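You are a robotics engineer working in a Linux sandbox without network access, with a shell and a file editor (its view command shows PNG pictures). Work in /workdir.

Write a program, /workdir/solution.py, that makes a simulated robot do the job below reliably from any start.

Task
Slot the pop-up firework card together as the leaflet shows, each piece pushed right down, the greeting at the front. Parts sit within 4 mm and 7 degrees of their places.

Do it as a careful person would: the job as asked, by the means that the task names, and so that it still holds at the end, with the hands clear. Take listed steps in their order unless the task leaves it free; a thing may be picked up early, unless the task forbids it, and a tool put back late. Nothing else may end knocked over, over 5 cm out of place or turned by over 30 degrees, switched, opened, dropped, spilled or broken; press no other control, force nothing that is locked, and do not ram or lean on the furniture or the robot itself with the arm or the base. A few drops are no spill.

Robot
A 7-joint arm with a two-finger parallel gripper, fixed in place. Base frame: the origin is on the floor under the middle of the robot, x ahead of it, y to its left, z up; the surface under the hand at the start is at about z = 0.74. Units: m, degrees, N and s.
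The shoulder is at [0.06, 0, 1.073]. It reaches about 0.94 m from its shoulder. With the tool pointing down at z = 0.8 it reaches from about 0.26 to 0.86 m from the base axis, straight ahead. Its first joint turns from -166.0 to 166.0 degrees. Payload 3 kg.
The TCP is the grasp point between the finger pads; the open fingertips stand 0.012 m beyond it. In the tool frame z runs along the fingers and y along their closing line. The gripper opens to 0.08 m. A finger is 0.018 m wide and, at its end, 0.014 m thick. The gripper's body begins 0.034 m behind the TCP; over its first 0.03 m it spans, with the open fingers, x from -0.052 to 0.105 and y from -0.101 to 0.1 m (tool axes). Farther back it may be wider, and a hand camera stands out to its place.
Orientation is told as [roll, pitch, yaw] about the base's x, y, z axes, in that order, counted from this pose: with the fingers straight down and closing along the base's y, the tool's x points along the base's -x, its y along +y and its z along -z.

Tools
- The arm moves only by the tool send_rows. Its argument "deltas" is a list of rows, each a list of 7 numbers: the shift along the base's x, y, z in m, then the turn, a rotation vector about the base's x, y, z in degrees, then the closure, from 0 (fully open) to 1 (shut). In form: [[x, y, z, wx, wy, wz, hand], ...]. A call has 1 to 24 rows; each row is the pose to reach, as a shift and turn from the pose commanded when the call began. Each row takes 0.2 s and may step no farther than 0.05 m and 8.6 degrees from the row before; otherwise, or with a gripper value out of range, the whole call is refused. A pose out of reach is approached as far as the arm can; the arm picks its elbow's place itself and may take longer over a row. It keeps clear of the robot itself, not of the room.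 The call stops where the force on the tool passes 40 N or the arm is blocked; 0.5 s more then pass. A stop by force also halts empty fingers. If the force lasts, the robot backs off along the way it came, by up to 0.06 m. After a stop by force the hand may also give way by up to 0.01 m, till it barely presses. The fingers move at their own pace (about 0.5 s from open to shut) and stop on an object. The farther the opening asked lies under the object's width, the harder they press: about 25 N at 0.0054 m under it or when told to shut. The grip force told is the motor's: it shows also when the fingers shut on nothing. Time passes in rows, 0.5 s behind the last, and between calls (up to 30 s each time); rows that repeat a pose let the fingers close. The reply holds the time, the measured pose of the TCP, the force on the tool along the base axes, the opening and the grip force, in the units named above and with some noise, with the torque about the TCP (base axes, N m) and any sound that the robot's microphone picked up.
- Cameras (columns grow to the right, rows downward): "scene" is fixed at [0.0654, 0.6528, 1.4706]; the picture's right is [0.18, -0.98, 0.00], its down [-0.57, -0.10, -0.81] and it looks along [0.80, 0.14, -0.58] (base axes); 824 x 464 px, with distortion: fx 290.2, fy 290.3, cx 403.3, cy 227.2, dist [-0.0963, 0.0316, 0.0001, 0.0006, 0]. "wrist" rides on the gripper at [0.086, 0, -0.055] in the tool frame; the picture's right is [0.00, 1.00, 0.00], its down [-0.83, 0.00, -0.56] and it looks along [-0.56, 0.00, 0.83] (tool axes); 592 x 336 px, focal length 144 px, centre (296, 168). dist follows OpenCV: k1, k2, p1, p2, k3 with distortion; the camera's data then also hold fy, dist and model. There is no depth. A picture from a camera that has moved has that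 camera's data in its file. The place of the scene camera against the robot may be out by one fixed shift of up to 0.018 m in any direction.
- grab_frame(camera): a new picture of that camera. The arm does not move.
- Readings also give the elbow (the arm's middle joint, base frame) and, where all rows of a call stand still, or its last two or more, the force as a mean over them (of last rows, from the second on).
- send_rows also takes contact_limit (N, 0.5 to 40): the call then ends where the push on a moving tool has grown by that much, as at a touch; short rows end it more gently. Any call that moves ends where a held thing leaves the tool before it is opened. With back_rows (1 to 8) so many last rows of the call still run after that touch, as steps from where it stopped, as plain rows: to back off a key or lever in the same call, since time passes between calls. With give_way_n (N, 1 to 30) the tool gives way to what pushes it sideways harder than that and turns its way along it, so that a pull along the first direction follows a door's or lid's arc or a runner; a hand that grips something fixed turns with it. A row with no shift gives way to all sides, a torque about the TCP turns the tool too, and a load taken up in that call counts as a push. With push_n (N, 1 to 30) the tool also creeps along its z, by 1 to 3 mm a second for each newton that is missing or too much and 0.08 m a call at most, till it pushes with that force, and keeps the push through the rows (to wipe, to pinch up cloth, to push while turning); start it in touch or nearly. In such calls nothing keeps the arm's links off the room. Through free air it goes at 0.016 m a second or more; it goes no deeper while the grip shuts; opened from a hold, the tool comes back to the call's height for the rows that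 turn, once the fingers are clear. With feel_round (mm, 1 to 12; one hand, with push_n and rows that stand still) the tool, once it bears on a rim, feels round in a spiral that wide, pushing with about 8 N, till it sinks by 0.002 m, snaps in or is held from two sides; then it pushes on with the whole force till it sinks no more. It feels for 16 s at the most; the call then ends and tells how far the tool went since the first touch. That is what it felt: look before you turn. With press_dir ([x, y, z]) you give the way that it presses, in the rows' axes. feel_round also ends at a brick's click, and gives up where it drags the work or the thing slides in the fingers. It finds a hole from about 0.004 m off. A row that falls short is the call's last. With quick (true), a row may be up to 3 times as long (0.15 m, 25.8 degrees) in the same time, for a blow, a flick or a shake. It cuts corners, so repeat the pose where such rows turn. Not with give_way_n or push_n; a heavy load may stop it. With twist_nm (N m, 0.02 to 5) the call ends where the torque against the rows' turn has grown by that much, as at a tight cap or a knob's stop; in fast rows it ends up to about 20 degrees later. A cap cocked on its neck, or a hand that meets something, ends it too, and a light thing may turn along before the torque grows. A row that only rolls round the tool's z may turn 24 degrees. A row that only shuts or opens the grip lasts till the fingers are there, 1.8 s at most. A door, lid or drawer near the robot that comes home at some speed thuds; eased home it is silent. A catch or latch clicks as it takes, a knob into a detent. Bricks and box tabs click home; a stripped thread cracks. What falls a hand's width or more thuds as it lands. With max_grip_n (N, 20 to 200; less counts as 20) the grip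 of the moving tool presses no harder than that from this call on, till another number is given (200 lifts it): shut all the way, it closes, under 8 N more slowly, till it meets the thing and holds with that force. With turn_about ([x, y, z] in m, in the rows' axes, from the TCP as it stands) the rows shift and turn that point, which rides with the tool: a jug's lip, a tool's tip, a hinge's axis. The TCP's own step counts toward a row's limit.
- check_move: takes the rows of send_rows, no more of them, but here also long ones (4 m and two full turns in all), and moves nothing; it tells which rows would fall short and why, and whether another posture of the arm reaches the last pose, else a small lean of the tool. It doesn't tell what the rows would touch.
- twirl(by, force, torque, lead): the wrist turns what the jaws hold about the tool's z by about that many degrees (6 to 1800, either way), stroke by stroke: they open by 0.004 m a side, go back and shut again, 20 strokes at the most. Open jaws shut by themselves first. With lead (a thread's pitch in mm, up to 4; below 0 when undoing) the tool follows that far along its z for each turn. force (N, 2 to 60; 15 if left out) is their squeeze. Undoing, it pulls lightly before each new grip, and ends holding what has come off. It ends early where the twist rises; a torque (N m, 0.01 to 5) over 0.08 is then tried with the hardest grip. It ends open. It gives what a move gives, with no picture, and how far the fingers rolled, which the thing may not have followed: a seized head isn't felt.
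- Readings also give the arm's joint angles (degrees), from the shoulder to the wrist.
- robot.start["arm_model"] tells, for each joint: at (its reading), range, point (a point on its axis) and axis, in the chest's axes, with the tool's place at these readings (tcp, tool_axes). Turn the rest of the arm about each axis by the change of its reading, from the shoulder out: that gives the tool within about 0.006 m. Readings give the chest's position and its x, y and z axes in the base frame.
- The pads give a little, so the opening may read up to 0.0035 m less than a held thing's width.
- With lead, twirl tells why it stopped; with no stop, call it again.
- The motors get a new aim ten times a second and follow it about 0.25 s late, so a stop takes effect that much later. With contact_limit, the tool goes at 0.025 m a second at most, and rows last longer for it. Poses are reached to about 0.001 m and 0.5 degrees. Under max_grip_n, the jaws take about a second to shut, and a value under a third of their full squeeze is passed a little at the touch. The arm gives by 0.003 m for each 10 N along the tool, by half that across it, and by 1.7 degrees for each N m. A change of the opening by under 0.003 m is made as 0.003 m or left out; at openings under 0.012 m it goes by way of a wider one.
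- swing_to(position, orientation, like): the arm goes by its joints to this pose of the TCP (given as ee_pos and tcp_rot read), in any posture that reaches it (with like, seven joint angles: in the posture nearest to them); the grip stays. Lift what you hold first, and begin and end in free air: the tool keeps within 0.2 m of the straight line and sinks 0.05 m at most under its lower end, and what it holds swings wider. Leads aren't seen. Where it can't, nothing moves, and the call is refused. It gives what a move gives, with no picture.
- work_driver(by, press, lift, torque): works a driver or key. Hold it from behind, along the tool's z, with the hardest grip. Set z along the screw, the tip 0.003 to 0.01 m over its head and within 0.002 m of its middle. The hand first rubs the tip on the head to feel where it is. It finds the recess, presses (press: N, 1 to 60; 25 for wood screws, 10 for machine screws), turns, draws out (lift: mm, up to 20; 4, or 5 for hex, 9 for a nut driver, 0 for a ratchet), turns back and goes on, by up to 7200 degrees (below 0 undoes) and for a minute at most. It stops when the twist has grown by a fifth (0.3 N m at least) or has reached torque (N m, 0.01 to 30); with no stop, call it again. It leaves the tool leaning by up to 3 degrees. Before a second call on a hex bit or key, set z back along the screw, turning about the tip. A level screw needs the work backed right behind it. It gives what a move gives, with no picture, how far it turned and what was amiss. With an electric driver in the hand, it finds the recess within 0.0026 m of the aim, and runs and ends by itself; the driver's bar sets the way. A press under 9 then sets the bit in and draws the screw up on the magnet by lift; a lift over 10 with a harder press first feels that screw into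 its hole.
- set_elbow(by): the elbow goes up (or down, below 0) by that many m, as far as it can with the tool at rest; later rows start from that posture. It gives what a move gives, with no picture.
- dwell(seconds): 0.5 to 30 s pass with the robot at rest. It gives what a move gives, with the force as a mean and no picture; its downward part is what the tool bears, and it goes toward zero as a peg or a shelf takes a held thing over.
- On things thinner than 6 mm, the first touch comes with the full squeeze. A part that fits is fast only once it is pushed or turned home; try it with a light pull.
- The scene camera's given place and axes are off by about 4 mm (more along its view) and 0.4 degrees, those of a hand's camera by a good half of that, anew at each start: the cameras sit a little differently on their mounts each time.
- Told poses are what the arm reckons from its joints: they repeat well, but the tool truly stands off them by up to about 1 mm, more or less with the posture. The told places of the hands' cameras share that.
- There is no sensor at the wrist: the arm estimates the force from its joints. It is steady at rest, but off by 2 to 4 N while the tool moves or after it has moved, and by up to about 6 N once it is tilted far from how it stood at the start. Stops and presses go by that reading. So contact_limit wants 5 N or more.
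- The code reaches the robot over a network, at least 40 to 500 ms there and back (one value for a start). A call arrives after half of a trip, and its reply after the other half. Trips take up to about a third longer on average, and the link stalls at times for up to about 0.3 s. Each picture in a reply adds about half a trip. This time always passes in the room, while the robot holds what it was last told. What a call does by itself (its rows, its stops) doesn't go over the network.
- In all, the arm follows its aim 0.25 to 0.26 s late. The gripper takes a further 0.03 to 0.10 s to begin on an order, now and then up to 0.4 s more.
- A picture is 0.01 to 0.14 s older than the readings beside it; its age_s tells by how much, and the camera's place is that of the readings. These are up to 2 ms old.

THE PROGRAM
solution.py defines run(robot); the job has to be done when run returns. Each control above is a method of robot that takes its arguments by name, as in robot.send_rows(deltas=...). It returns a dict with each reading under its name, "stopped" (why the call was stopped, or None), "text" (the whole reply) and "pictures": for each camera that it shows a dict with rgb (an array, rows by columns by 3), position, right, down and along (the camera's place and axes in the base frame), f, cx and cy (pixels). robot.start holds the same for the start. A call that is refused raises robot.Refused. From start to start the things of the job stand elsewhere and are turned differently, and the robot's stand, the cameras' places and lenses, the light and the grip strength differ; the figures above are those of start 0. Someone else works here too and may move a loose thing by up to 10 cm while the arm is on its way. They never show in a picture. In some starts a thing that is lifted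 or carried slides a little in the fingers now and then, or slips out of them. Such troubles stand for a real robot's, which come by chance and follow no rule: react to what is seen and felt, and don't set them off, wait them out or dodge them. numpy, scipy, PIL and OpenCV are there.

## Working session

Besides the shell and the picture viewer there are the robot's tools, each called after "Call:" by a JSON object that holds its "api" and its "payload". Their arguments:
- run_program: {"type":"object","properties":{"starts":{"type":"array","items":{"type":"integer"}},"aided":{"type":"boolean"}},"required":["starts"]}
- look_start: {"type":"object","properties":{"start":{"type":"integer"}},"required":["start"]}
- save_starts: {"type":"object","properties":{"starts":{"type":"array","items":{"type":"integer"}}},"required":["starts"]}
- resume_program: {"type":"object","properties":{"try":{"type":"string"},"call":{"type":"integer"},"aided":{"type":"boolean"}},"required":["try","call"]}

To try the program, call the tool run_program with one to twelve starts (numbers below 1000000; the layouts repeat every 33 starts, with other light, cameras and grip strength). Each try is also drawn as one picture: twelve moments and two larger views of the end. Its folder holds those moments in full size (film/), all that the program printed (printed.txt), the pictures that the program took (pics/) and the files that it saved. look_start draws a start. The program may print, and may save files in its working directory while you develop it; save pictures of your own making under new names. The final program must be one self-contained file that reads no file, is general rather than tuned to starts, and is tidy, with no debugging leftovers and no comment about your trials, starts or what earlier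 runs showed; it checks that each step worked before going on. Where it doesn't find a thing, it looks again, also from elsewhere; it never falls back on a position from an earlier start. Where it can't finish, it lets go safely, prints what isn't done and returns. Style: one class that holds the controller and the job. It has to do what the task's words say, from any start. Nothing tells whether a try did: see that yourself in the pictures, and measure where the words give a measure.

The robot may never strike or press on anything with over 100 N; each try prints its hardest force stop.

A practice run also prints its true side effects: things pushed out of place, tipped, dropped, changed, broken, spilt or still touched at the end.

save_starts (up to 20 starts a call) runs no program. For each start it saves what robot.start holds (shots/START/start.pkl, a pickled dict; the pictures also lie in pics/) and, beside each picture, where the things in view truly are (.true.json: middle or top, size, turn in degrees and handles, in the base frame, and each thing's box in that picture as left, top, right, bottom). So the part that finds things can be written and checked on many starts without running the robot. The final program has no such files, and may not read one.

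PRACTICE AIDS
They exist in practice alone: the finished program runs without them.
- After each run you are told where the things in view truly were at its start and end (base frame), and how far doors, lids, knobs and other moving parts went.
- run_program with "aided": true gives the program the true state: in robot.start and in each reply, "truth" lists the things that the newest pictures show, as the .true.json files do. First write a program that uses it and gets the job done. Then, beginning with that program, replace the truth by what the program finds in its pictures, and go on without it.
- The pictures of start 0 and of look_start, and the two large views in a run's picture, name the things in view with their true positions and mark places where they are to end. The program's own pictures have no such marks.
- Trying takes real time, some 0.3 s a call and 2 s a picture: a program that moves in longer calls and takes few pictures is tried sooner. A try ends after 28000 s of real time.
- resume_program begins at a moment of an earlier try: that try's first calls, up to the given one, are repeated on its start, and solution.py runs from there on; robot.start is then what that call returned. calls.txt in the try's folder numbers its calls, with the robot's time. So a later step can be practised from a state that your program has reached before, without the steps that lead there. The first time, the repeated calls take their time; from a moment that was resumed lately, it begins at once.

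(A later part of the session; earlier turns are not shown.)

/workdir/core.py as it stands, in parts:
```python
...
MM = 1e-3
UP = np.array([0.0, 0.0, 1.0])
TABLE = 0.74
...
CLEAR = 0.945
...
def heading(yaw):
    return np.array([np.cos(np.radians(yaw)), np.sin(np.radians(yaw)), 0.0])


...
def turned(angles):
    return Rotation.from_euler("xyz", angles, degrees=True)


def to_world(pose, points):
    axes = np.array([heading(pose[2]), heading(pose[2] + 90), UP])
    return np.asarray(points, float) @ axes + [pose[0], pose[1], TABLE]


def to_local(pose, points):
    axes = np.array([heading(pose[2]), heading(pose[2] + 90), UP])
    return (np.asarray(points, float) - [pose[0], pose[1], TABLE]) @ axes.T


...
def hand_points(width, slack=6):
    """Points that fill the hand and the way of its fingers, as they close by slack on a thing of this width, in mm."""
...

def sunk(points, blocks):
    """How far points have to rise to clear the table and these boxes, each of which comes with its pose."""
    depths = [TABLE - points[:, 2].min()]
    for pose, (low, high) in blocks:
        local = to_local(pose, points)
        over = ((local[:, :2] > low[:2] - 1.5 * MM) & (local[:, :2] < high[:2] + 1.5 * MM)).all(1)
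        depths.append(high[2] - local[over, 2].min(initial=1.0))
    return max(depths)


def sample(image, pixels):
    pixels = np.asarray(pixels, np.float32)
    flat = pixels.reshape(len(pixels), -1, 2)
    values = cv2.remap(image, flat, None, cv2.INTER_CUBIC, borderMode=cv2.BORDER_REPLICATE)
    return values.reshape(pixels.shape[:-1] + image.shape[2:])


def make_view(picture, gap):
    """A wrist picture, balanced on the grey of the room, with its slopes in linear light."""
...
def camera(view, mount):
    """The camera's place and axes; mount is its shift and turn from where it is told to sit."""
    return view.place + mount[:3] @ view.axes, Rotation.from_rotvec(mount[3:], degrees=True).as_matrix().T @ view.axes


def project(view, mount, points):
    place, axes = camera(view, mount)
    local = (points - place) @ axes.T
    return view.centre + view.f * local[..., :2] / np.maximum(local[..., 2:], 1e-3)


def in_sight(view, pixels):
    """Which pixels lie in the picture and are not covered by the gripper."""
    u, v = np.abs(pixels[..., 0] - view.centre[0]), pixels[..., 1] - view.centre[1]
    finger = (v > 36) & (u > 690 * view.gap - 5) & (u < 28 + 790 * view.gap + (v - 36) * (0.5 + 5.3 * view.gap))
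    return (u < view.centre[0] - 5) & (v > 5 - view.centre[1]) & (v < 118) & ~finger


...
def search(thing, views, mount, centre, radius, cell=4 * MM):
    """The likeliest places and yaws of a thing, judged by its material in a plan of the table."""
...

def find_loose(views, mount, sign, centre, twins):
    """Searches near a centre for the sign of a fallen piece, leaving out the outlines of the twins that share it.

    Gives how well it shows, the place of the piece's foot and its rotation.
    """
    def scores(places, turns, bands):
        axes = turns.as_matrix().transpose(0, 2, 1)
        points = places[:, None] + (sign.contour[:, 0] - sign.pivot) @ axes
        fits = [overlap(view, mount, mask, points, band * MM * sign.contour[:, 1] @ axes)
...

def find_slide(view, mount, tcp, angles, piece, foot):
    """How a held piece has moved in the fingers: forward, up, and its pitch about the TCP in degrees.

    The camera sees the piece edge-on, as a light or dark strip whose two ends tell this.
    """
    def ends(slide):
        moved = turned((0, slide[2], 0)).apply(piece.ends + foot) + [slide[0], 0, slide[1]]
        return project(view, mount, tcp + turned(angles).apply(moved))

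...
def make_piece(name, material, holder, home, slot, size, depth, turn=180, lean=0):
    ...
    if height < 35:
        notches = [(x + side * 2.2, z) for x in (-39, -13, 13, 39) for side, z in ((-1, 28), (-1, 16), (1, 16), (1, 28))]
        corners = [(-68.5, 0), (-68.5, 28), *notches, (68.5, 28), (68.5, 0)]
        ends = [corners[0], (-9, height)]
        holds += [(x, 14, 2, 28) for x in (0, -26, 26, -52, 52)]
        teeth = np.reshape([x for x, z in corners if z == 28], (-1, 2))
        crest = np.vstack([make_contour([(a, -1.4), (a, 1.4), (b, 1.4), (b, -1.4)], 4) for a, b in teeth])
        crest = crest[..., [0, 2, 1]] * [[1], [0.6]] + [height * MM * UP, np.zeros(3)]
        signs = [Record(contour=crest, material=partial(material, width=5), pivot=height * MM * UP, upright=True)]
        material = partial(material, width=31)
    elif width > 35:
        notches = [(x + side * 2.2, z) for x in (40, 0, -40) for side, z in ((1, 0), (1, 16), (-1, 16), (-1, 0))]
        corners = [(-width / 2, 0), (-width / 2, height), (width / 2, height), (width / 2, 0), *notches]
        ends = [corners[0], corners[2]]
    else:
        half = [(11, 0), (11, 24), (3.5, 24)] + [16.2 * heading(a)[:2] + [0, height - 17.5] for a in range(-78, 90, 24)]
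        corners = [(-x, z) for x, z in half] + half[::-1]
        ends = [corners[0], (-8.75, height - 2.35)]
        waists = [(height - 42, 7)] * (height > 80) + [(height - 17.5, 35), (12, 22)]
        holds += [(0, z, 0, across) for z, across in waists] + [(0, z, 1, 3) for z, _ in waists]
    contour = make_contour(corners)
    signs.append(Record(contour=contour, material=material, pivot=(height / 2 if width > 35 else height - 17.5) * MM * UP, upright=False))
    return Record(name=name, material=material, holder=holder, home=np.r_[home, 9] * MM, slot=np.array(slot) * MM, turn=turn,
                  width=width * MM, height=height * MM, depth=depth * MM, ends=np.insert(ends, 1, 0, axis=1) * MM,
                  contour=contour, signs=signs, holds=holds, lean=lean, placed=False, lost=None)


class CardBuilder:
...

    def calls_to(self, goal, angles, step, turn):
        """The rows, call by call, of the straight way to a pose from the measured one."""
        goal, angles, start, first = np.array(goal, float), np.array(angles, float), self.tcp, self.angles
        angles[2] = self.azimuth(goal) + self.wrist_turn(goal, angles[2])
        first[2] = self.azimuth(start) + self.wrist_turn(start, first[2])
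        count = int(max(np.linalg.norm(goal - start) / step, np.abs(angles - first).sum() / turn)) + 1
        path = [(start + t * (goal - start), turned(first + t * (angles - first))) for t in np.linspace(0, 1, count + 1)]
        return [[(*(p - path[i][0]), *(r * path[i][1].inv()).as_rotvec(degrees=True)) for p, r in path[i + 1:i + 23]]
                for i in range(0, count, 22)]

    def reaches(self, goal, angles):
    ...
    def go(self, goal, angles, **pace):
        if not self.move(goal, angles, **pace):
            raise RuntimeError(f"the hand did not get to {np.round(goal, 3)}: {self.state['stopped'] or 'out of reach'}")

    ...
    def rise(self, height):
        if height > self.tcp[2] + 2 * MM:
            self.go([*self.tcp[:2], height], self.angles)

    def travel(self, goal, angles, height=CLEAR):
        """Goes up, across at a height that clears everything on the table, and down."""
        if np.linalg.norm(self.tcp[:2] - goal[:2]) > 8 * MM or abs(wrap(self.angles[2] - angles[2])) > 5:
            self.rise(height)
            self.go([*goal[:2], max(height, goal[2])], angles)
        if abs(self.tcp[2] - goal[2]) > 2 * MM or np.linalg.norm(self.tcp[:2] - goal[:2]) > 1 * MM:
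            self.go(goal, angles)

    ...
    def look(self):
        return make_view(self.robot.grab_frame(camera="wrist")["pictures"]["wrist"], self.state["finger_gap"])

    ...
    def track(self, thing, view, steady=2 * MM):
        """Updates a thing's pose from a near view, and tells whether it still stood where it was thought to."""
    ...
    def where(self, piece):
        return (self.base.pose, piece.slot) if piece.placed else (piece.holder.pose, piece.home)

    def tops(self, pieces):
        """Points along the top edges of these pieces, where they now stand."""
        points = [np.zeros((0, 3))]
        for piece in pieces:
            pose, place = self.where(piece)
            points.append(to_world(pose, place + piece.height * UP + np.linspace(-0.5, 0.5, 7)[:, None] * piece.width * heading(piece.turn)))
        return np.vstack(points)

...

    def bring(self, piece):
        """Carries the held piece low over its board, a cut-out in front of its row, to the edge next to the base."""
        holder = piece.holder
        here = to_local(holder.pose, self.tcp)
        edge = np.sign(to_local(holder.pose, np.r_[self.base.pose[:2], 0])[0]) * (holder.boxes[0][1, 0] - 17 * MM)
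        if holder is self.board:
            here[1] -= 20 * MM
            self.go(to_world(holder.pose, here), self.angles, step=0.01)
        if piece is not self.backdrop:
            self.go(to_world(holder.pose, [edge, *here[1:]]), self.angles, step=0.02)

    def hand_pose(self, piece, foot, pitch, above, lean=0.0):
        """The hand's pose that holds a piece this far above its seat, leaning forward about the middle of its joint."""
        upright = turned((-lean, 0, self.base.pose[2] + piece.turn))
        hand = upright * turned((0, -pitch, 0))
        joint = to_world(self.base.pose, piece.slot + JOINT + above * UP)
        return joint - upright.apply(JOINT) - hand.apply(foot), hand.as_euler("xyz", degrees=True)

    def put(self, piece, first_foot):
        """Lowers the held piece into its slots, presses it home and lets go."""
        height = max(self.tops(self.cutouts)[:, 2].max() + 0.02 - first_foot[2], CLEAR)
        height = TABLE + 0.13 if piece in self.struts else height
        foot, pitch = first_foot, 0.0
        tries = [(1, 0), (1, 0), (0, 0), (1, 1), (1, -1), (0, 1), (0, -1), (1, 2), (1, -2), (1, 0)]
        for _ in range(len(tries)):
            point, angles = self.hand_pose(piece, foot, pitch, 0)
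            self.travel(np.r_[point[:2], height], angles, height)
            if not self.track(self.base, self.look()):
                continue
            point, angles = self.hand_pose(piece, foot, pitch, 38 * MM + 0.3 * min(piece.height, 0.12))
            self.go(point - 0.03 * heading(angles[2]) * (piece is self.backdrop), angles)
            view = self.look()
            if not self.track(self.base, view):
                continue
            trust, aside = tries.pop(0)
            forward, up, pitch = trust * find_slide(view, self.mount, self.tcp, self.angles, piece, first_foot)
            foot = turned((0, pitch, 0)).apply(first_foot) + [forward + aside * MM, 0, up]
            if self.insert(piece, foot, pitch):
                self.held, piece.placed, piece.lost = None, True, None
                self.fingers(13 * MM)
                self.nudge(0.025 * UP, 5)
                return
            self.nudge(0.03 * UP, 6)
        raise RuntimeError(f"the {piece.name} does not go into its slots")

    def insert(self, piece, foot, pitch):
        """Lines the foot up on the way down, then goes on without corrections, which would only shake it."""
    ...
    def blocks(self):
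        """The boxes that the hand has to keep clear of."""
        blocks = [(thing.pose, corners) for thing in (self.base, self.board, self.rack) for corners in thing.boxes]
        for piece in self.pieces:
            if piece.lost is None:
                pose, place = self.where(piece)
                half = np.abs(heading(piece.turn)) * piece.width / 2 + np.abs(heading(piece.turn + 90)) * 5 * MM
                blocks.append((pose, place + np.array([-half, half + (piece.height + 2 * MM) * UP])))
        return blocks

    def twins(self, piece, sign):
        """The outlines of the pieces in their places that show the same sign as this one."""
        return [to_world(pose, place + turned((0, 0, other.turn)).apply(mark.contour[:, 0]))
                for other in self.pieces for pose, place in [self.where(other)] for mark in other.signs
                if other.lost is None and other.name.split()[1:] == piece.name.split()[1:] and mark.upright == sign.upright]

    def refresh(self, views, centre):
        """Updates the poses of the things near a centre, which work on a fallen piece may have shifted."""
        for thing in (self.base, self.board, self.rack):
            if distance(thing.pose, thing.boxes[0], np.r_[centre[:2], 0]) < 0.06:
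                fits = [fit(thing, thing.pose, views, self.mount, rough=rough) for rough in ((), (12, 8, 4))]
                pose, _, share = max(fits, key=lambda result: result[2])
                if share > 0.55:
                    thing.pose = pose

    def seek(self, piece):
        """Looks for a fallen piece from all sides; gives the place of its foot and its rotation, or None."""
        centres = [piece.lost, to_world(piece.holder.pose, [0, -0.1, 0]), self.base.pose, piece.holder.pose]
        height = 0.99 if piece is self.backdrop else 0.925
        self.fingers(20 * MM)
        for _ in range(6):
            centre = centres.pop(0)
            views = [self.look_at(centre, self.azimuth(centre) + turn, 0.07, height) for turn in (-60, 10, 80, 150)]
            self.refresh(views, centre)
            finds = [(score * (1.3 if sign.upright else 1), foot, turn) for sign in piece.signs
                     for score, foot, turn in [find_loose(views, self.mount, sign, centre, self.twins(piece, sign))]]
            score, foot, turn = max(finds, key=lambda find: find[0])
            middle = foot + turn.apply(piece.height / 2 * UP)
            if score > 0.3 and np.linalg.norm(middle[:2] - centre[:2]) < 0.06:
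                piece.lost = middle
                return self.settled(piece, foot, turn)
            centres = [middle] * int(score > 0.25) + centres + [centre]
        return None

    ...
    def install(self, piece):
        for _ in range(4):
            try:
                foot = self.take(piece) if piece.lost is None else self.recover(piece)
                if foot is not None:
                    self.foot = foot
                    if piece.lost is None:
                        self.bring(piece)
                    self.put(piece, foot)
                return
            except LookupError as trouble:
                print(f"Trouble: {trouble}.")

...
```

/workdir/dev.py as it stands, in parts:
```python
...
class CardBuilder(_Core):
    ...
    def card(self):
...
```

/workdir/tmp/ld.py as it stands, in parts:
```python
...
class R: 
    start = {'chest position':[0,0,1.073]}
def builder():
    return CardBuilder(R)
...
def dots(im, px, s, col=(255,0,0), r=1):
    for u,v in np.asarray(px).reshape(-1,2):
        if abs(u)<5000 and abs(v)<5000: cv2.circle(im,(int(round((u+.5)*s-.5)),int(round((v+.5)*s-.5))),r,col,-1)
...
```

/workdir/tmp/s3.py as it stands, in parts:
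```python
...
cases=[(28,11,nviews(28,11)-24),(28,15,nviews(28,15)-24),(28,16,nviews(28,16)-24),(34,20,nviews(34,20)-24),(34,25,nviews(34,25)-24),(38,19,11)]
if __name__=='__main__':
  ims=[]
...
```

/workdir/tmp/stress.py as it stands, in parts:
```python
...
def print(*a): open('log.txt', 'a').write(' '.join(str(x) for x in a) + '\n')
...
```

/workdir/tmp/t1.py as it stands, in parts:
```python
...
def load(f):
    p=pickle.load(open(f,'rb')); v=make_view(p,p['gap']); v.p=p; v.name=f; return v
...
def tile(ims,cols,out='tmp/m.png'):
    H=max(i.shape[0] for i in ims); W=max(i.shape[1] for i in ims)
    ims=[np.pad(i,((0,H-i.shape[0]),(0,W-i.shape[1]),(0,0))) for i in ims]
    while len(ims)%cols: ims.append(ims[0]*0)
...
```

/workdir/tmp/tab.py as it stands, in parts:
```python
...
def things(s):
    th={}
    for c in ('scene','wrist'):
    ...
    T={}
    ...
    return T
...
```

```bash
cd /workdir && grep -n -E "v189" -B6 -A8 runs/056_start34/log.txt | cut -c1-150; python3 - <<'E'
import pickle,glob,numpy as np
for f in sorted(glob.glob('/workdir/runs/056_start34/v*.pkl')):
    p=pickle.load(open(f,'rb'))
    t=[t for t in p['truth'] or [] if t['name']=='strut board']
    if t:
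        c=t[0]['centre'][:2]
        if 'last' not in dir() or np.abs(np.array(c)-last).max()>0.004: print(f[-8:],p['tag'],c,t[0]['yaw'],p['poses'][2]); last=np.array(c)
E
grep -n -E "v133" -B8 -A3 runs/040_start28/log.txt | cut -c1-150
```

```text
302-! FAILED tall yellow cut-out
303-backdrop clock 2007.3 call 1809
304- slide strut board [  0.757   0.215 290.841] -> [  0.721   0.204 290.841] [ 0.    -0.085  0.025] 90
305-  track v186 strut board False 0.59 [-2.14  3.76  2.13] (array([65., 27.]), -0.0)
306-  track v187 strut board True 0.57 [-1.09  0.03  0.19] (array([63.9, 27. ]), 0.2)
307- locate strut board True [  0.656   0.178 291.13 ] (array([0. , 0.3]), 0.1)
308:  track v189 strut board False 0.50 [-63.87 -24.87   0.03] (array([0. , 0.3]), 0.1)
309-  track v190 strut board True 0.85 [ 0.94 -0.07  0.32] (array([1. , 0.3]), 0.4)
310-! DROP backdrop call 1839 v 191 [  0.  40. 291.]
311-Trouble: dropped.
312-   loose 0.20972922444343567 [0.564 0.404 0.789]
313-   loose 0.1565191149711609 [0.493 0.275 0.746]
314-   loose 0.22772134840488434 [0.562 0.296 0.79 ]
315-   loose 0.2024821639060974 [0.466 0.381 0.766]
316-   loose 0.2357056587934494 [0.558 0.362 0.901]
v000.pkl survey [0.757, 0.216] -69.0 None
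v033.pkl seek right strut [0.689, 0.191] -67.0 [7.57158493e-01 2.15253316e-01 2.90840950e+02]
v188.pkl slide [0.656, 0.178] -69.0 [7.19901050e-01 2.03199729e-01 2.91100000e+02]
v216.pkl slide [0.754, 0.216] -69.0 [7.56147523e-01 2.17238088e-01 2.91200000e+02]
230-   STOP stopped in row 5: the force on the tool changed by as much as was aske [0.299 0.595 0.799] [-0.9, -1.6, 2.7]
231-   STOP stopped in row 4: the force on the tool changed by as much as was aske [0.298 0.595 0.799] [-0.5, -1.7, 2.6]
232-   loose 0.4629068672657013 [0.3   0.594 0.754]
233-! seek v131 medium teal 0.46 [-169.  -96.   16.] yaw -87 roll -4 tilt 87 err [-1.  1.  1.] 85
234-!  grip w7 pitch 0 ready 0 stands 0 merit 6.0
235-! FAILED medium teal cut-out
236-medium pink cut-out clock 1359.3 call 1051
237- locate cut-out board True [  0.435   0.582 317.259] (array([-0.6,  0.9]), -0.7)
238:  track v133 cut-out board False 0.15 [-18.71  14.13   3.86] (array([-0.6,  0.9]), -0.7)
239-  track v134 cut-out board True 0.77 [0.08 0.02 0.04] (array([-0.5,  1. ]), -0.7)
240-   foot [  0.004   0.    -84.4  ]
241-! DROP medium pink cut-out call 1071 v 135 [ 40. -13. 229.]
```

```bash
cd /workdir && grep -hE "^   slide \[" runs/0[2-5]*/log.txt | python3 -c "
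import sys,re,numpy as np
v=np.array([[float(x) for x in re.search(r'\[([^\]]*)\]',l).group(1).split()] for l in sys.stdin])
print(len(v)); np.set_printoptions(suppress=True,precision=1,linewidth=150)
print(np.sort(v[:,1])[:40]); print(np.sort(np.abs(v[:,2]))[-30:])
"; grep -E "^   slide \[" runs/0[2-5]*/log.txt | awk -F'[][]' '{split($2,a," "); if (a[2]<-3) print $0}' | cut -c6-70 | head -30
```

```text
629
[-11.8  -9.5  -7.8  -7.3  -7.3  -7.2  -7.2  -7.1  -7.1  -7.1  -7.   -7.   -7.   -6.9  -6.8  -6.8  -6.8  -6.8  -6.7  -6.7  -6.5  -6.4  -6.2  -6.2
  -5.9  -5.5  -5.2  -5.1  -4.7  -4.5  -4.4  -4.2  -3.9  -3.9  -3.9  -3.9  -3.8  -3.6  -3.5  -3.4]
[2.4 2.5 2.5 2.8 3.  3.1 3.2 3.2 3.4 3.4 3.7 3.7 3.8 3.8 3.9 3.9 4.  4.  4.  4.1 4.1 4.1 4.1 4.2 4.2 4.2 4.2 4.3 4.5 5. ]
027_start9/log.txt:   slide [ 0.   -3.07 -0.85]
028_start5/log.txt:   slide [-0.54 -6.69  2.26]
028_start6/log.txt:   slide [-0.09 -9.5   0.65]
040_start26/log.txt:   slide [ 0.2  -7.78 -3.75]
040_start26/log.txt:   slide [ 0.32 -7.31 -4.15]
040_start26/log.txt:   slide [ 0.32 -7.1  -4.04]
040_start26/log.txt:   slide [ 0.37 -7.04 -4.29]
040_start26/log.txt:   slide [ 0.36 -6.81 -4.13]
040_start26/log.txt:   slide [ 0.37 -6.95 -4.24]
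040_start26/log.txt:   slide [ 0.33 -7.33 -4.23]
040_start26/log.txt:   slide [ 0.4  -7.12 -4.5 ]
040_start26/log.txt:   slide [ 0.32 -7.24 -4.13]
040_start27/log.txt:   slide [ 0.47 -6.78 -4.13]
040_start27/log.txt:   slide [ 0.45 -6.79 -4.03]
040_start27/log.txt:   slide [ 0.44 -6.7  -3.97]
040_start27/log.txt:   slide [ 0.45 -7.15 -4.16]
040_start27/log.txt:   slide [ 0.5  -6.5  -4.14]
040_start27/log.txt:   slide [ 0.42 -6.9  -3.94]
040_start27/log.txt:   slide [ 0.37 -7.08 -3.8 ]
040_start27/log.txt:   slide [ 0.41 -6.96 -3.91]
040_start27/log.txt:   slide [ 0.6  -4.71 -3.73]
040_start27/log.txt:   slide [-0.06 -3.92 -0.96]
045_start27/log.txt:   slide [-0.2  -3.92  0.84]
045_start29/log.txt:   slide [-0.06 -5.24  0.69]
045_start32/log.txt:   slide [-0.04 -5.08  0.09]
056_start33/log.txt:   slide [-0.25 -3.57  1.11]
056_start34/log.txt:   slide [ -0.35 -11.85  -2.53]
056_start35/log.txt:   slide [ 0.91 -4.2  -5.04]
056_start39/log.txt:   slide [-0.43 -5.46  0.14]
056_start39/log.txt:   slide [-0.02 -3.93 -0.33]
```

```bash
cd /workdir && python3 - <<'E'
s=open('core.py').read()
def rep(a,b):
    global s
    assert s.count(a)==1,(s.count(a),a)
    s=s.replace(a,b)
rep('''def sunk(points, blocks):
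    """How far points have to rise to clear the table and these boxes, each of which comes with its pose."""''',
'''def sunk(points, blocks, margin=1.5 * MM):
    """How far points have to rise to clear the table and these boxes, each of which comes with its pose."""''')
rep("(local[:, :2] > low[:2] - 1.5 * MM) & (local[:, :2] < high[:2] + 1.5 * MM)", "(local[:, :2] > low[:2] - margin) & (local[:, :2] < high[:2] + margin)")
rep('''    def calls_to(self, goal, angles, step, turn):
        """The rows, call by call, of the straight way to a pose from the measured one."""
        goal,''','''    def path_to(self, goal, angles, step, turn):
        """The places and rotations, step by step, of the straight way to a pose from the measured one."""
        goal,''')
rep('''        path = [(start + t * (goal - start), turned(first + t * (angles - first))) for t in np.linspace(0, 1, count + 1)]
        return [[(*(p - path[i][0]), *(r * path[i][1].inv()).as_rotvec(degrees=True)) for p, r in path[i + 1:i + 23]]
                for i in range(0, count, 22)]
''','''        return [(start + t * (goal - start), turned(first + t * (angles - first))) for t in np.linspace(0, 1, count + 1)]

    def calls_to(self, goal, angles, step, turn):
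        """The rows of that way, call by call."""
        path = self.path_to(goal, angles, step, turn)
        return [[(*(p - path[i][0]), *(r * path[i][1].inv()).as_rotvec(degrees=True)) for p, r in path[i + 1:i + 23]]
                for i in range(0, len(path) - 1, 22)]
''')
rep('''    def bring(self, piece):
''','''    def carry(self, goal, angles):
        """Takes the held piece straight to a pose, no higher than it must, and slowly where it goes face first."""
        load, blocks = np.vstack([hand_points(3), self.foot + self.held.contour[:, 0]]), self.blocks()
        level = 14 * MM + max(p[2] + sunk(p + r.apply(load), blocks, 6 * MM) for p, r in self.path_to(goal, angles, 8 * MM, 5))
        way = goal - self.tcp
        step = 0.025 / (1 + 1.5 * abs(way @ heading(angles[2] + 90)) / max(np.linalg.norm(way), MM))
        self.rise(level)
        self.go([*goal[:2], max(level, goal[2])], angles, step=step, turn=5)
        if level > goal[2] + 2 * MM:
            self.go(goal, angles)

    def bring(self, piece):
''')
rep('''            self.go(to_world(holder.pose, here), self.angles, step=0.01)
        if piece is not self.backdrop:
            self.go(to_world(holder.pose, [edge, *here[1:]]), self.angles, step=0.02)
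''','''            self.go(to_world(holder.pose, here), self.angles, step=0.01)
        if piece is not self.backdrop:
            self.go(to_world(holder.pose, [edge, *here[1:]]), self.angles, step=0.025 if holder is self.board else 0.01)

    def approach(self, piece, point, angles):
        """Carries the held piece in over the base's side wall, a cut-out behind those of its row, to a point over the card."""
        here, there = to_local(self.base.pose, [self.tcp, point])
        lane = there + [0, 18 * MM * (piece in self.cutouts), 0]
        gate = 82 * MM + piece.width / 2 * (piece not in self.struts)
        if abs(here[0]) > gate:
            self.carry(to_world(self.base.pose, [np.sign(here[0]) * gate, lane[1], 66 * MM - self.foot[2]]), angles)
        if np.linalg.norm(here[:2] - there[:2]) > 0.02:
            self.carry(to_world(self.base.pose, lane), angles)
        if np.linalg.norm(self.tcp - point) > 2 * MM:
            self.go(point, angles, step=0.01)
''')
rep('''        height = max(self.tops(self.cutouts)[:, 2].max() + 0.02 - first_foot[2], CLEAR)
        height = TABLE + 0.13 if piece in self.struts else height
        foot, pitch = first_foot, 0.0
''','''        foot, pitch = self.foot, 0.0
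''')
rep('''            point, angles = self.hand_pose(piece, foot, pitch, 0)
            self.travel(np.r_[point[:2], height], angles, height)
            if not self.track(self.base, self.look()):
                continue
            point, angles = self.hand_pose(piece, foot, pitch, 38 * MM + 0.3 * min(piece.height, 0.12))
            self.go(point - 0.03 * heading(angles[2]) * (piece is self.backdrop), angles)
''','''            point, angles = self.hand_pose(piece, foot, pitch, 38 * MM + 0.3 * min(piece.height, 0.12))
            self.approach(piece, point - 0.03 * heading(angles[2]) * (piece is self.backdrop), angles)
''')
rep("def put(self, piece, first_foot):","def put(self, piece):")
rep("self.tcp, self.angles, piece, first_foot)","self.tcp, self.angles, piece, self.foot)")
rep(".apply(first_foot) + [forward",".apply(self.foot) + [forward")
rep("self.put(piece, foot)","self.put(piece)")
rep("        for _ in range(len(tries)):\n","        for _ in range(len(tries) + 2):\n            if not tries:\n                break\n" if False else "        for _ in range(len(tries)):\n")
rep('''        for piece in self.pieces:
            if piece.lost is None:
                pose, place = self.where(piece)
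                half =''','''        for piece in self.pieces:
            if piece.lost is None and piece is not self.held:
                pose, place = self.where(piece)
                half =''')
open('core.py','w').write(s)
E
grep -n "first_foot" core.py
```

```text
(no output)
```

```bash
cd /workdir/tmp && cat > ds.py <<'E'
"""Builds the list of seek situations with their truth."""
from ld import *
import glob, os, re
def kind(piece): return piece.name.split()[0]+' fire' if 'cut' in piece.name else piece.name.split()[-1][:5]
def setup(case):
    b=builder(); ps=[pickle.load(open(f,'rb')) for f in case['files']]
    views=[make_view(p,p['gap']) for p in ps]; b.mount=ps[-1]['mount']
    for t,p in zip((b.base,b.board,b.rack),ps[-1]['poses']): t.pose=np.array(p)
    for p,h,st in zip(b.pieces,case['homes'],case['status']):
        p.home=np.array(h); p.placed=st=='slot'; p.lost=case['centre'] if st=='lost' else None
    return b,b.pieces[case['index']],views,ps
if __name__=='__main__':
    cases=[]
    for d in sorted(glob.glob('/workdir/runs/0*')):
        fs=sorted(glob.glob(d+'/v*.pkl'))
        sts=sorted(glob.glob(d+'/state*.pk')) or sorted(glob.glob('/workdir/runs/*_'+d.split('_')[-1]+'/state*.pk'))
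        if not sts or not os.path.exists(d+'/log.txt') or 'seek' not in open(d+'/log.txt').read(): continue
        homes=pickle.load(open(sts[0],'rb'))['homes']
        ps=[pickle.load(open(f,'rb')) for f in fs]; i=0; seen=[]
        while i+3<len(ps):
            g=ps[i:i+4]
            if not all(p['tag']==g[0]['tag'] and p['tag'].startswith('seek') and p['truth'] for p in g): i+=1; continue
            files=fs[i:i+4]; i+=4
            b=builder()
            if len(homes)!=13: break
            for t,p in zip((b.base,b.board,b.rack),g[-1]['poses']): t.pose=np.array(p)
            piece=[p for p in b.pieces if p.name==g[0]['tag'][5:]][0]
            centre=np.mean([np.array(p['position'])+0.07*heading(p['rot'][2]) for p in g[1:3]],0)
            truth={(t['name'],tuple(t['centre'])):t for p in g for t in p['truth']}; truth=list(truth.values())
            status=[]; used=set()
            for p,h in zip(b.pieces,homes):
                st='lost'
                if p is not piece:
                    for name,at in (('slot',to_world(b.base.pose,p.slot+p.height/2*UP)),('home',to_world(p.holder.pose,np.array(h)+p.height/2*UP))):
                        m=[k for k,t in enumerate(truth) if kind(p) in t['name'] and np.linalg.norm(t['centre']-at)<0.009]
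                        if m and st=='lost': st=name; used|=set(m)
                    if st=='lost' and b.pieces.index(p)>b.pieces.index(piece): st='home'
                status.append(st)
            cand=[t for k,t in enumerate(truth) if kind(piece) in t['name'] and k not in used]
            if not cand: continue
            t=min(cand,key=lambda t:np.linalg.norm(t['centre'][:2]-centre[:2])); far=np.linalg.norm(t['centre'][:2]-centre[:2])
            key=(piece.name,np.array(t['centre']),far>0.13)
            if any(k[0]==key[0] and np.linalg.norm(k[1]-key[1])<0.008 and k[2]==key[2] for k in seen): continue
            seen.append(key)
            cases.append(dict(files=files,homes=homes,status=status,index=b.pieces.index(piece),centre=centre,truth=t,far=far,name=d[-11:].lstrip('/')+' '+files[0][-8:-4]+' '+piece.name.replace(' cut-out',''),rel=to_local(b.base.pose,t['centre'])))
    pickle.dump(cases,open('cases.pk','wb'))
    import collections; print(len(cases),collections.Counter((c['name'].split()[-1][:5] if c['index'] in (0,1,2,12) else 'cut',c['far']>0.13) for c in cases))
E
python3 ds.py
cat > ev.py <<'E'
from ds import *
import time
from multiprocessing import Pool
cv2.setNumThreads(1)
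def one(c):
    b,piece,views,ps=setup(c); t0=time.process_time()
    if hasattr(b,'spot'): score,foot,turn=b.spot(piece,views,c['centre'])
    else:
        score,foot,turn=max([(s*(1.3 if sign.upright else 1),f,t) for sign in piece.signs for s,f,t in [find_loose(views,b.mount,sign,c['centre'],b.twins(piece,sign))]],key=lambda f:f[0])
    m=foot+turn.apply(piece.height/2*UP); tilt=np.degrees(np.arccos(np.clip(turn.apply(UP)[2],-1,1)))
    return score,np.linalg.norm(m-c['truth']['centre'])*1e3,tilt,time.process_time()-t0,to_local(b.base.pose,m)
if __name__=='__main__':
    cases=pickle.load(open('cases.pk','rb')); sel=eval('lambda c:'+(sys.argv[1] if len(sys.argv)>1 else 'True')); cases=[c for c in cases if sel(c)]
    res=Pool(2).map(one,cases,1); thr=float(os.environ.get('T',0.3))
    good=[]
    for c,(s,e,t,dt,m) in zip(cases,res):
        dtl=min(abs(t-c['truth']['tilt']),abs(180-t-c['truth']['tilt']) if c['index']==12 else 999)
        ok=e<5 and dtl<12
        if ok: good.append((s,e,dtl))
        if c['far']>0.13 and s<thr: continue
        if not ok or s<thr or os.environ.get('ALL'): print('%-38s %s tilt %3d far %3d | score %.2f err %5.1f tilt %3d'%(c['name'],(c['rel']*1e3).round().astype(int),c['truth']['tilt'],c['far']*1e3,s,e,t), (m*1e3).round().astype(int) if e>10 else '')
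    g=np.array(good); print('good',len(g),'of',sum(c['far']<=0.13 for c in cases),'near; score pct',np.percentile(g[:,0],[0,10,50]).round(2),'err',g[:,1:].mean(0).round(2),'time %.1f'%np.mean([r[3] for r in res]))
E
time OMP_NUM_THREADS=1 OPENBLAS_NUM_THREADS=1 timeout 570 python3 ev.py
```

```text
171 Counter({('cut', np.False_): 70, ('strut', np.False_): 50, ('backd', np.False_): 30, ('cut', np.True_): 10, ('backd', np.True_): 7, ('strut', np.True_): 4})
027_start9 v106 medium teal            [-456  -33   17] tilt  83 far  74 | score 0.36 err   9.6 tilt 112 
027_start9 v134 medium teal            [-455  -41   17] tilt  86 far  69 | score 0.37 err   2.5 tilt 108 
027_start9 v147 medium pink            [-436  -35    4] tilt  91 far  54 | score 0.75 err  18.5 tilt  90 [-453  -40    9]
034_start24 v050 medium teal           [-61  16  83] tilt   7 far 118 | score 0.27 err   5.6 tilt 176 
040_start26 v110 backdrop              [ 1 37 95] tilt   2 far  86 | score 0.21 err  43.4 tilt  75 [ 0  4 66]
040_start27 v089 short teal            [-32 -67  32] tilt   2 far 115 | score 0.25 err   5.9 tilt 161 
040_start28 v108 medium teal           [-443  -60   15] tilt  85 far  73 | score 0.46 err 178.7 tilt   3 [-345   75   77]
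040_start29 v103 backdrop              [178   8  24] tilt  90 far  39 | score 0.24 err   8.2 tilt  96 
042_start19 v036 left strut            [234  15  21] tilt  34 far  71 | score 0.35 err   5.0 tilt  49 
042_start19 v048 middle strut          [244  16  10] tilt  90 far 100 | score 0.26 err  25.1 tilt   0 [222  15  22]
047_start24 v008 backdrop              [237  22  32] tilt  84 far  81 | score 0.32 err  24.2 tilt  63 [243  40  47]
052_start24 v008 backdrop              [280 106  20] tilt  75 far  83 | score 0.33 err  40.2 tilt  84 [269  68  26]
056_start33 v090 backdrop              [ 29  38 112] tilt  17 far  63 | score 0.21 err  99.5 tilt  88 [-17   3  31]
056_start34 v033 right strut           [199 -17  10] tilt  90 far  80 | score 0.63 err   4.8 tilt 104 
056_start34 v045 right strut           [192 -33  10] tilt  90 far  71 | score 0.62 err   4.7 tilt 103 
056_start34 v191 backdrop              [10 39 94] tilt  10 far  64 | score 0.24 err  54.4 tilt  88 [-1  6 52]
056_start35 v035 short pink            [-40 -57  51] tilt  90 far  56 | score 0.44 err   6.4 tilt  99 
056_start35 v163 tall yellow           [-214  -11  132] tilt   0 far  42 | score 0.27 err  94.1 tilt   4 [-242   52   67]
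056_start36 v021 middle strut          [ 87 -11   1] tilt  90 far  61 | score 0.20 err  15.0 tilt  79 [ 88 -13  16]
056_start36 v096 tall teal             [-255   44   67] tilt   0 far  71 | score 0.31 err 159.5 tilt  91 [-394   -3    4]
056_start36 v135 backdrop              [78 90 36] tilt  60 far 115 | score 0.25 err 120.2 tilt  94 [ 2  0 56]
056_start37 v046 right strut           [ -2 -58  52] tilt  90 far  72 | score 0.23 err   7.9 tilt 105 
056_start37 v058 right strut           [248  -9  11] tilt   0 far  75 | score 0.19 err 207.4 tilt  71 [ 49 -55  42]
056_start39 v040 right strut           [  0 -58  52] tilt  90 far  71 | score 0.24 err  34.9 tilt  83 [ 35 -58  52]
056_start39 v056 right strut           [241 -25  11] tilt   0 far  71 | score 0.21 err 196.4 tilt  79 [ 50 -55  43]
056_start39 v161 backdrop              [ 9 39 94] tilt  10 far  80 | score 0.25 err  53.8 tilt  94 [-5 17 47]
056_start40 v152 backdrop              [195 105   7] tilt  95 far 147 | score 0.44 err   7.9 tilt  85 
056_start40 v156 backdrop              [195 104   7] tilt  95 far 110 | score 0.38 err  10.4 tilt  85 [191  98  15]
good 135 of 150 near; score pct [0.26 0.39 0.51] err [1.74 1.55] time 2.5
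real	3m48.357s
user	7m6.390s
sys	0m16.330s
```

```bash
cd /workdir/tmp && sed -i "s/np.array(p\['position'\])+0.07\*heading(p\['rot'\]\[2\]) for p in g\[1:3\]/np.array(p['position'])+0.156*heading(p['rot'][2]) for p in g[1:3]/" ds.py && python3 ds.py && cd /workdir && python3 - <<'E'
s=open('core.py').read()
def rep(a,b):
    global s
    assert s.count(a)==1,(s.count(a),a)
    s=s.replace(a,b)
i=s.index('def find_loose('); j=s.index('def find_slide(')
s=s[:i]+'''def faces_of(pose, corners):
    """The four sides and the top of a box, as polygons."""
    (a, b, low), (c, d, high) = corners
    ring = [(a, b), (c, b), (c, d), (a, d)]
    sides = [[(*p, low), (*q, low), (*q, high), (*p, high)] for p, q in zip(ring, ring[1:] + ring)]
    return [to_world(pose, face) for face in sides + [[(*p, high) for p in ring]]]


def clues(view, mount, material, faces, rim):
    """Two pictures: where a material shows that the known faces don't account for, and how far off it would still be seen.

    Each face is a flat polygon, and comes with whether it may itself show that material.
    """
    place, axes = camera(view, mount)
    depth, alike = np.ones(view.rgb.shape[:2], np.float32), np.zeros(view.rgb.shape[:2], np.uint8)
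    for corners, same in faces:
        v, u = np.nonzero(cv2.fillPoly(np.zeros_like(alike), [np.int32(8 * project(view, mount, corners))], 1, shift=3))
        normal = np.linalg.svd(corners - corners.mean(0))[2][2]
        rays = np.c_[(np.c_[u, v] - view.centre) / view.f, np.ones(len(u))] @ axes
        far = np.abs((corners[0] - place) @ normal) / np.maximum(np.abs(rays @ normal), 1e-6)
        far = np.minimum(far, ((corners - place) @ axes[2]).max())
        alike[v, u] = np.where(far < depth[v, u], same, alike[v, u])
        depth[v, u] = np.minimum(far, depth[v, u])
    free = in_sight(view, np.dstack(np.mgrid[:len(depth), :len(depth[0])][::-1])) & (cv2.dilate(alike, np.ones((rim, rim))) == 0)
    return cv2.GaussianBlur(material(view.rgb) * free, (0, 0), 0.7), depth * free


def find_loose(views, mount, sign, centre, faces):
    """Searches near a centre for the sign of a fallen piece, among the known faces of all other things.

    Gives how well it shows, the place of the piece's foot and its rotation.
    """
    def scores(places, turns, bands):
        axes = turns.as_matrix().transpose(0, 2, 1)
        points, outward = places[:, None] + (sign.contour[:, 0] - sign.pivot) @ axes, sign.contour[:, 1] @ axes
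        total, weight = 0, 0.8
        for view, (mask, depth) in zip(views, pictures):
            eye, (_, _, along) = camera(view, mount)
            facing = np.abs(((places - eye) * axes[:, 1 + sign.upright]).sum(1)) / np.linalg.norm(places - eye, axis=1)
            for band in bands:
                inner, outer = (project(view, mount, points + side * band * MM * outward) for side in (-1, 1))
                seen = sample(depth, inner, cv2.INTER_NEAREST) > (points - eye) @ along - 8 * MM
                seen = seen * np.minimum(facing / 0.35, 1)[:, None] / len(bands)
                total, weight = total + np.mean(seen * (sample(mask, inner) - sample(mask, outer)), 1), weight + seen.mean(1)
        return total / weight - 10 * np.maximum(TABLE - points[..., 2].min(1), 0) - 0.3 * np.maximum(-axes[:, 2, 2] - 0.7, 0)

    random = np.random.default_rng(0)
    pictures = [clues(view, mount, sign.material, faces, 5 - 2 * sign.upright) for view in views]
    grid = np.mgrid[-120:120:4, -120:120:4, 2:130:4].reshape(3, 60, -1).transpose(1, 2, 0) * MM + [*centre[:2], TABLE]
    shown = [sample(cv2.GaussianBlur(mask, (0, 0), 2.5 - sign.upright), project(view, mount, grid))
             for view, (mask, _) in zip(views, pictures)]
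    solid = np.maximum(np.sort(shown, 0)[1:].mean(0).ravel(), 1e-3) ** 5
    places = random.choice(grid.reshape(-1, 3), 9000, p=solid / solid.sum())
    angles, play = random.uniform(-180, 180, places.shape), np.array([2, 2, 6]) * sign.play
    angles[:3000, :2], angles[3000:6000, :2] = (0, 0), (90, 0)
    if sign.upright:
        angles, play = random.normal(size=places.shape) ** 3 * [0, 5, 1000], np.array([0, 0.7, 0.7])
    turns = turned(angles)
    best = scores(places, turns, sign.bands[:1])
    for count, rounds, spread, bands in ((300, 16, 5, sign.bands[:1]), (40, 40, 2.5, sign.bands[1:2]), (10, 100, 1, sign.bands[1:])):
        keep = np.argsort(-best)[:count]
        places, turns = places[keep], turns[keep]
        for _ in range(rounds):
            parents = np.tile(np.arange(count), 7)
            steps = spread * random.uniform(0.1, 1, (7 * count, 1)) ** 2 * random.normal(size=(7 * count, 6))
            steps[-count:] = random.normal(size=(count, 1)) * [26, 0, 0, 0, 0, 0] if sign.upright else [0, 0, 0, 0, 180 / play[1], 0]
            steps[:count] = 0
            places = places[parents] + turns[parents].apply(steps[:, :3] * MM)
            turns = turns[parents] * Rotation.from_rotvec(steps[:, 3:] * play, degrees=True)
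            best = scores(places, turns, bands)
            keep = np.argmax(best.reshape(7, count), 0) * count + np.arange(count)
            places, turns, best = places[keep], turns[keep], best[keep]
    i = np.argmax(best)
    return best[i], places[i] - turns[i].apply(sign.pivot), turns[i]


'''+s[j:]
rep("def sample(image, pixels):","def sample(image, pixels, method=cv2.INTER_CUBIC):")
rep("None, cv2.INTER_CUBIC, borderMode","None, method, borderMode")
rep("pivot=height * MM * UP, upright=True)]","pivot=height * MM * UP, upright=True,\n                        bands=(3.8, 3.8, 2), play=1)]")
rep("* MM * UP, upright=False))","* MM * UP, upright=False,\n                        bands=(12 if height > 130 else 3.8, 3.8, 2), play=0.5 if width > 35 else 1))")
rep("contour=contour, signs=signs,","corners=np.insert(corners, 1, 0, axis=1) * MM, contour=contour, signs=signs,")
i=s.index('    def twins('); j=s.index('    def refresh(')
s=s[:i]+'''    def faces(self, piece, sign):
        """The faces of all other things, each with whether it may be mistaken for this sign of a piece."""
        walls = faces_of(self.base.pose, self.base.boxes[0])[:4] + faces_of(self.base.pose, self.base.boxes[0] * [1, 1, 0])[4:]
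        faces = [(face, piece is self.backdrop) for face in walls]
        faces += [(face, False) for thing in (self.board, self.rack) for corners in thing.boxes for face in faces_of(thing.pose, corners)]
        for other in self.pieces:
            if other.lost is None:
                pose, place = self.where(other)
                lean = turned((4 * (other.placed and other.lean > 0), 0, other.turn))
                same = self.backdrop in (piece, other) or other.name.split()[1:] == piece.name.split()[1:]
                faces.append((to_world(pose, place + lean.apply(other.corners)), same and (other in self.struts) == (piece in self.struts)))
        return faces

    def spot(self, piece, views, centre):
        """How well a fallen piece shows in these views, the place of its foot and its rotation."""
        finds = [(score * (1.3 if sign.upright else 1), foot, turn) for sign in piece.signs
                 for score, foot, turn in [find_loose(views, self.mount, sign, centre, self.faces(piece, sign))]]
        return max(finds, key=lambda find: find[0])

'''+s[j:]
rep('''            finds = [(score * (1.3 if sign.upright else 1), foot, turn) for sign in piece.signs
                     for score, foot, turn in [find_loose(views, self.mount, sign, centre, self.twins(piece, sign))]]
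            score, foot, turn = max(finds, key=lambda find: find[0])
''','''            score, foot, turn = self.spot(piece, views, centre)
''')
rep("lean = turned((4 * (other.placed and other.lean > 0), 0, other.turn))","lean = turned((4 * (other.placed and other.lean > 0), 0, 0)) * turned((0, 0, other.turn))")
open('core.py','w').write(s)
E
cd tmp; time OMP_NUM_THREADS=1 OPENBLAS_NUM_THREADS=1 timeout 570 python3 ev.py
```

```text
158 Counter({('cut', np.False_): 71, ('strut', np.False_): 49, ('backd', np.False_): 30, ('backd', np.True_): 6, ('strut', np.True_): 1, ('cut', np.True_): 1})
027_start9 v106 medium teal            [-456  -33   17] tilt  83 far   8 | score 0.30 err   9.4 tilt 112 
027_start9 v134 medium teal            [-455  -41   17] tilt  86 far   0 | score 0.31 err   2.5 tilt 108 
027_start9 v151 medium pink            [-436  -35    3] tilt  92 far  38 | score 0.64 err  98.7 tilt  89 [-341  -61   12]
040_start26 v110 backdrop              [ 1 37 95] tilt   2 far  30 | score 0.20 err 174.9 tilt  95 [ 52 200  59]
040_start27 v027 right strut           [159 -50  18] tilt 123 far   9 | score 0.51 err  48.1 tilt   0 [206 -56  23]
040_start27 v089 short teal            [-32 -67  32] tilt   2 far  77 | score 0.29 err   2.6 tilt   1 
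040_start29 v103 backdrop              [178   8  24] tilt  90 far  63 | score 0.30 err   3.6 tilt  89 
042_start19 v000 left strut            [136  -5   1] tilt  90 far   0 | score 0.46 err  53.0 tilt 110 [188 -10   9]
042_start19 v036 left strut            [234  15  21] tilt  34 far   8 | score 0.28 err   8.0 tilt  78 
042_start19 v044 left strut            [225  15  23] tilt   0 far   8 | score 0.38 err  19.0 tilt  96 [242  16  14]
042_start19 v048 middle strut          [244  16  10] tilt  90 far  59 | score 0.35 err  24.6 tilt   1 [224  16  23]
052_start24 v008 backdrop              [280 107  32] tilt  63 far 107 | score 0.36 err  70.7 tilt  90 [263  44  60]
056_start35 v035 short pink            [-40 -57  51] tilt  90 far  18 | score 0.37 err  11.5 tilt  69 [-40 -48  45]
056_start35 v163 tall yellow           [-217  113  132] tilt   0 far  63 | score 0.26 err  89.0 tilt  14 [-237   44   80]
056_start36 v025 middle strut          [ 87 -12   1] tilt  90 far 177 | score 0.39 err 186.6 tilt   0 [105 173  -6]
056_start37 v050 right strut           [248  -9  11] tilt   0 far 100 | score 0.23 err 146.7 tilt  92 [232 -91 132]
056_start39 v027 right strut           [241 -24  11] tilt   0 far  70 | score 0.44 err  44.7 tilt 115 [245 -68  19]
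056_start39 v031 right strut           [244 -67  18] tilt 126 far   1 | score 0.46 err   1.5 tilt 111 
056_start40 v023 middle strut          [166 -90  18] tilt 125 far   0 | score 0.43 err   0.7 tilt 108 
056_start40 v031 middle strut          [ 111 -109    1] tilt  90 far  14 | score 0.29 err   3.6 tilt  90 
056_start40 v069 medium teal           [-91 -27  45] tilt   0 far  91 | score 0.42 err  16.0 tilt   2 [-87 -36  58]
good 133 of 150 near; score pct [0.29 0.36 0.45] err [1.74 1.49] time 3.2
real	4m31.476s
user	8m21.313s
sys	0m21.352s
```

```bash
cd /workdir/tmp && cat > sh.py <<'E'
from ds import *
cases=pickle.load(open('cases.pk','rb')); ims=[]
for key in sys.argv[1:]:
    c=[c for c in cases if key in c['name']][0]
    b,piece,views,ps=setup(c); score,foot,turn=b.spot(piece,views,c['centre']); print(c['name'],round(score,2),c['truth'])
    for p,v in zip(ps,views):
        im=big(p,4); dots(im,project(v,b.mount,foot+turn.apply(piece.contour[:,0])),4,(0,255,0),1)
        u,w=(project(v,b.mount,np.array(c['truth']['centre']))*4).astype(int); u=np.clip(u,200,im.shape[1]-200); w=np.clip(w,150,im.shape[0]-150)
        ims.append(im[w-150:w+150,u-200:u+200])
tile(ims,4)
E
python3 sh.py "056_start40 v023" "027_start9 v106" "042_start19 v044" "056_start35 v035" "040_start26 v110"
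```

```text
056_start40 v023 middle strut 0.43 {'name': 'slotted card strut', 'centre': [0.7, 0.151, 0.758], 'size': [0.137, 0.003, 0.028], 'yaw': 52.0, 'tilt': 125, 'foot_top_z': [0.749, 0.768]}
027_start9 v106 medium teal 0.3 {'name': 'medium firework cut-out', 'centre': [0.217, 0.586, 0.757], 'size': [0.035, 0.003, 0.09], 'yaw': 52.0, 'tilt': 83, 'foot_top_z': [0.734, 0.78]}
042_start19 v044 left strut 0.38 {'name': 'slotted card strut', 'centre': [0.733, 0.156, 0.763], 'size': [0.137, 0.003, 0.028], 'yaw': 48.0, 'tilt': 0, 'foot_top_z': [0.749, 0.777]}
056_start35 v035 short pink 0.37 {'name': 'short firework cut-out', 'centre': [0.492, 0.36, 0.791], 'size': [0.035, 0.003, 0.064], 'yaw': -42.0, 'tilt': 90, 'foot_top_z': [0.79, 0.793]}
040_start26 v110 backdrop 0.2 {'name': 'night sky backdrop', 'centre': [0.63, 0.353, 0.835], 'size': [0.121, 0.003, 0.138], 'yaw': -44.0, 'tilt': 2, 'foot_top_z': [0.766, 0.904]}
```

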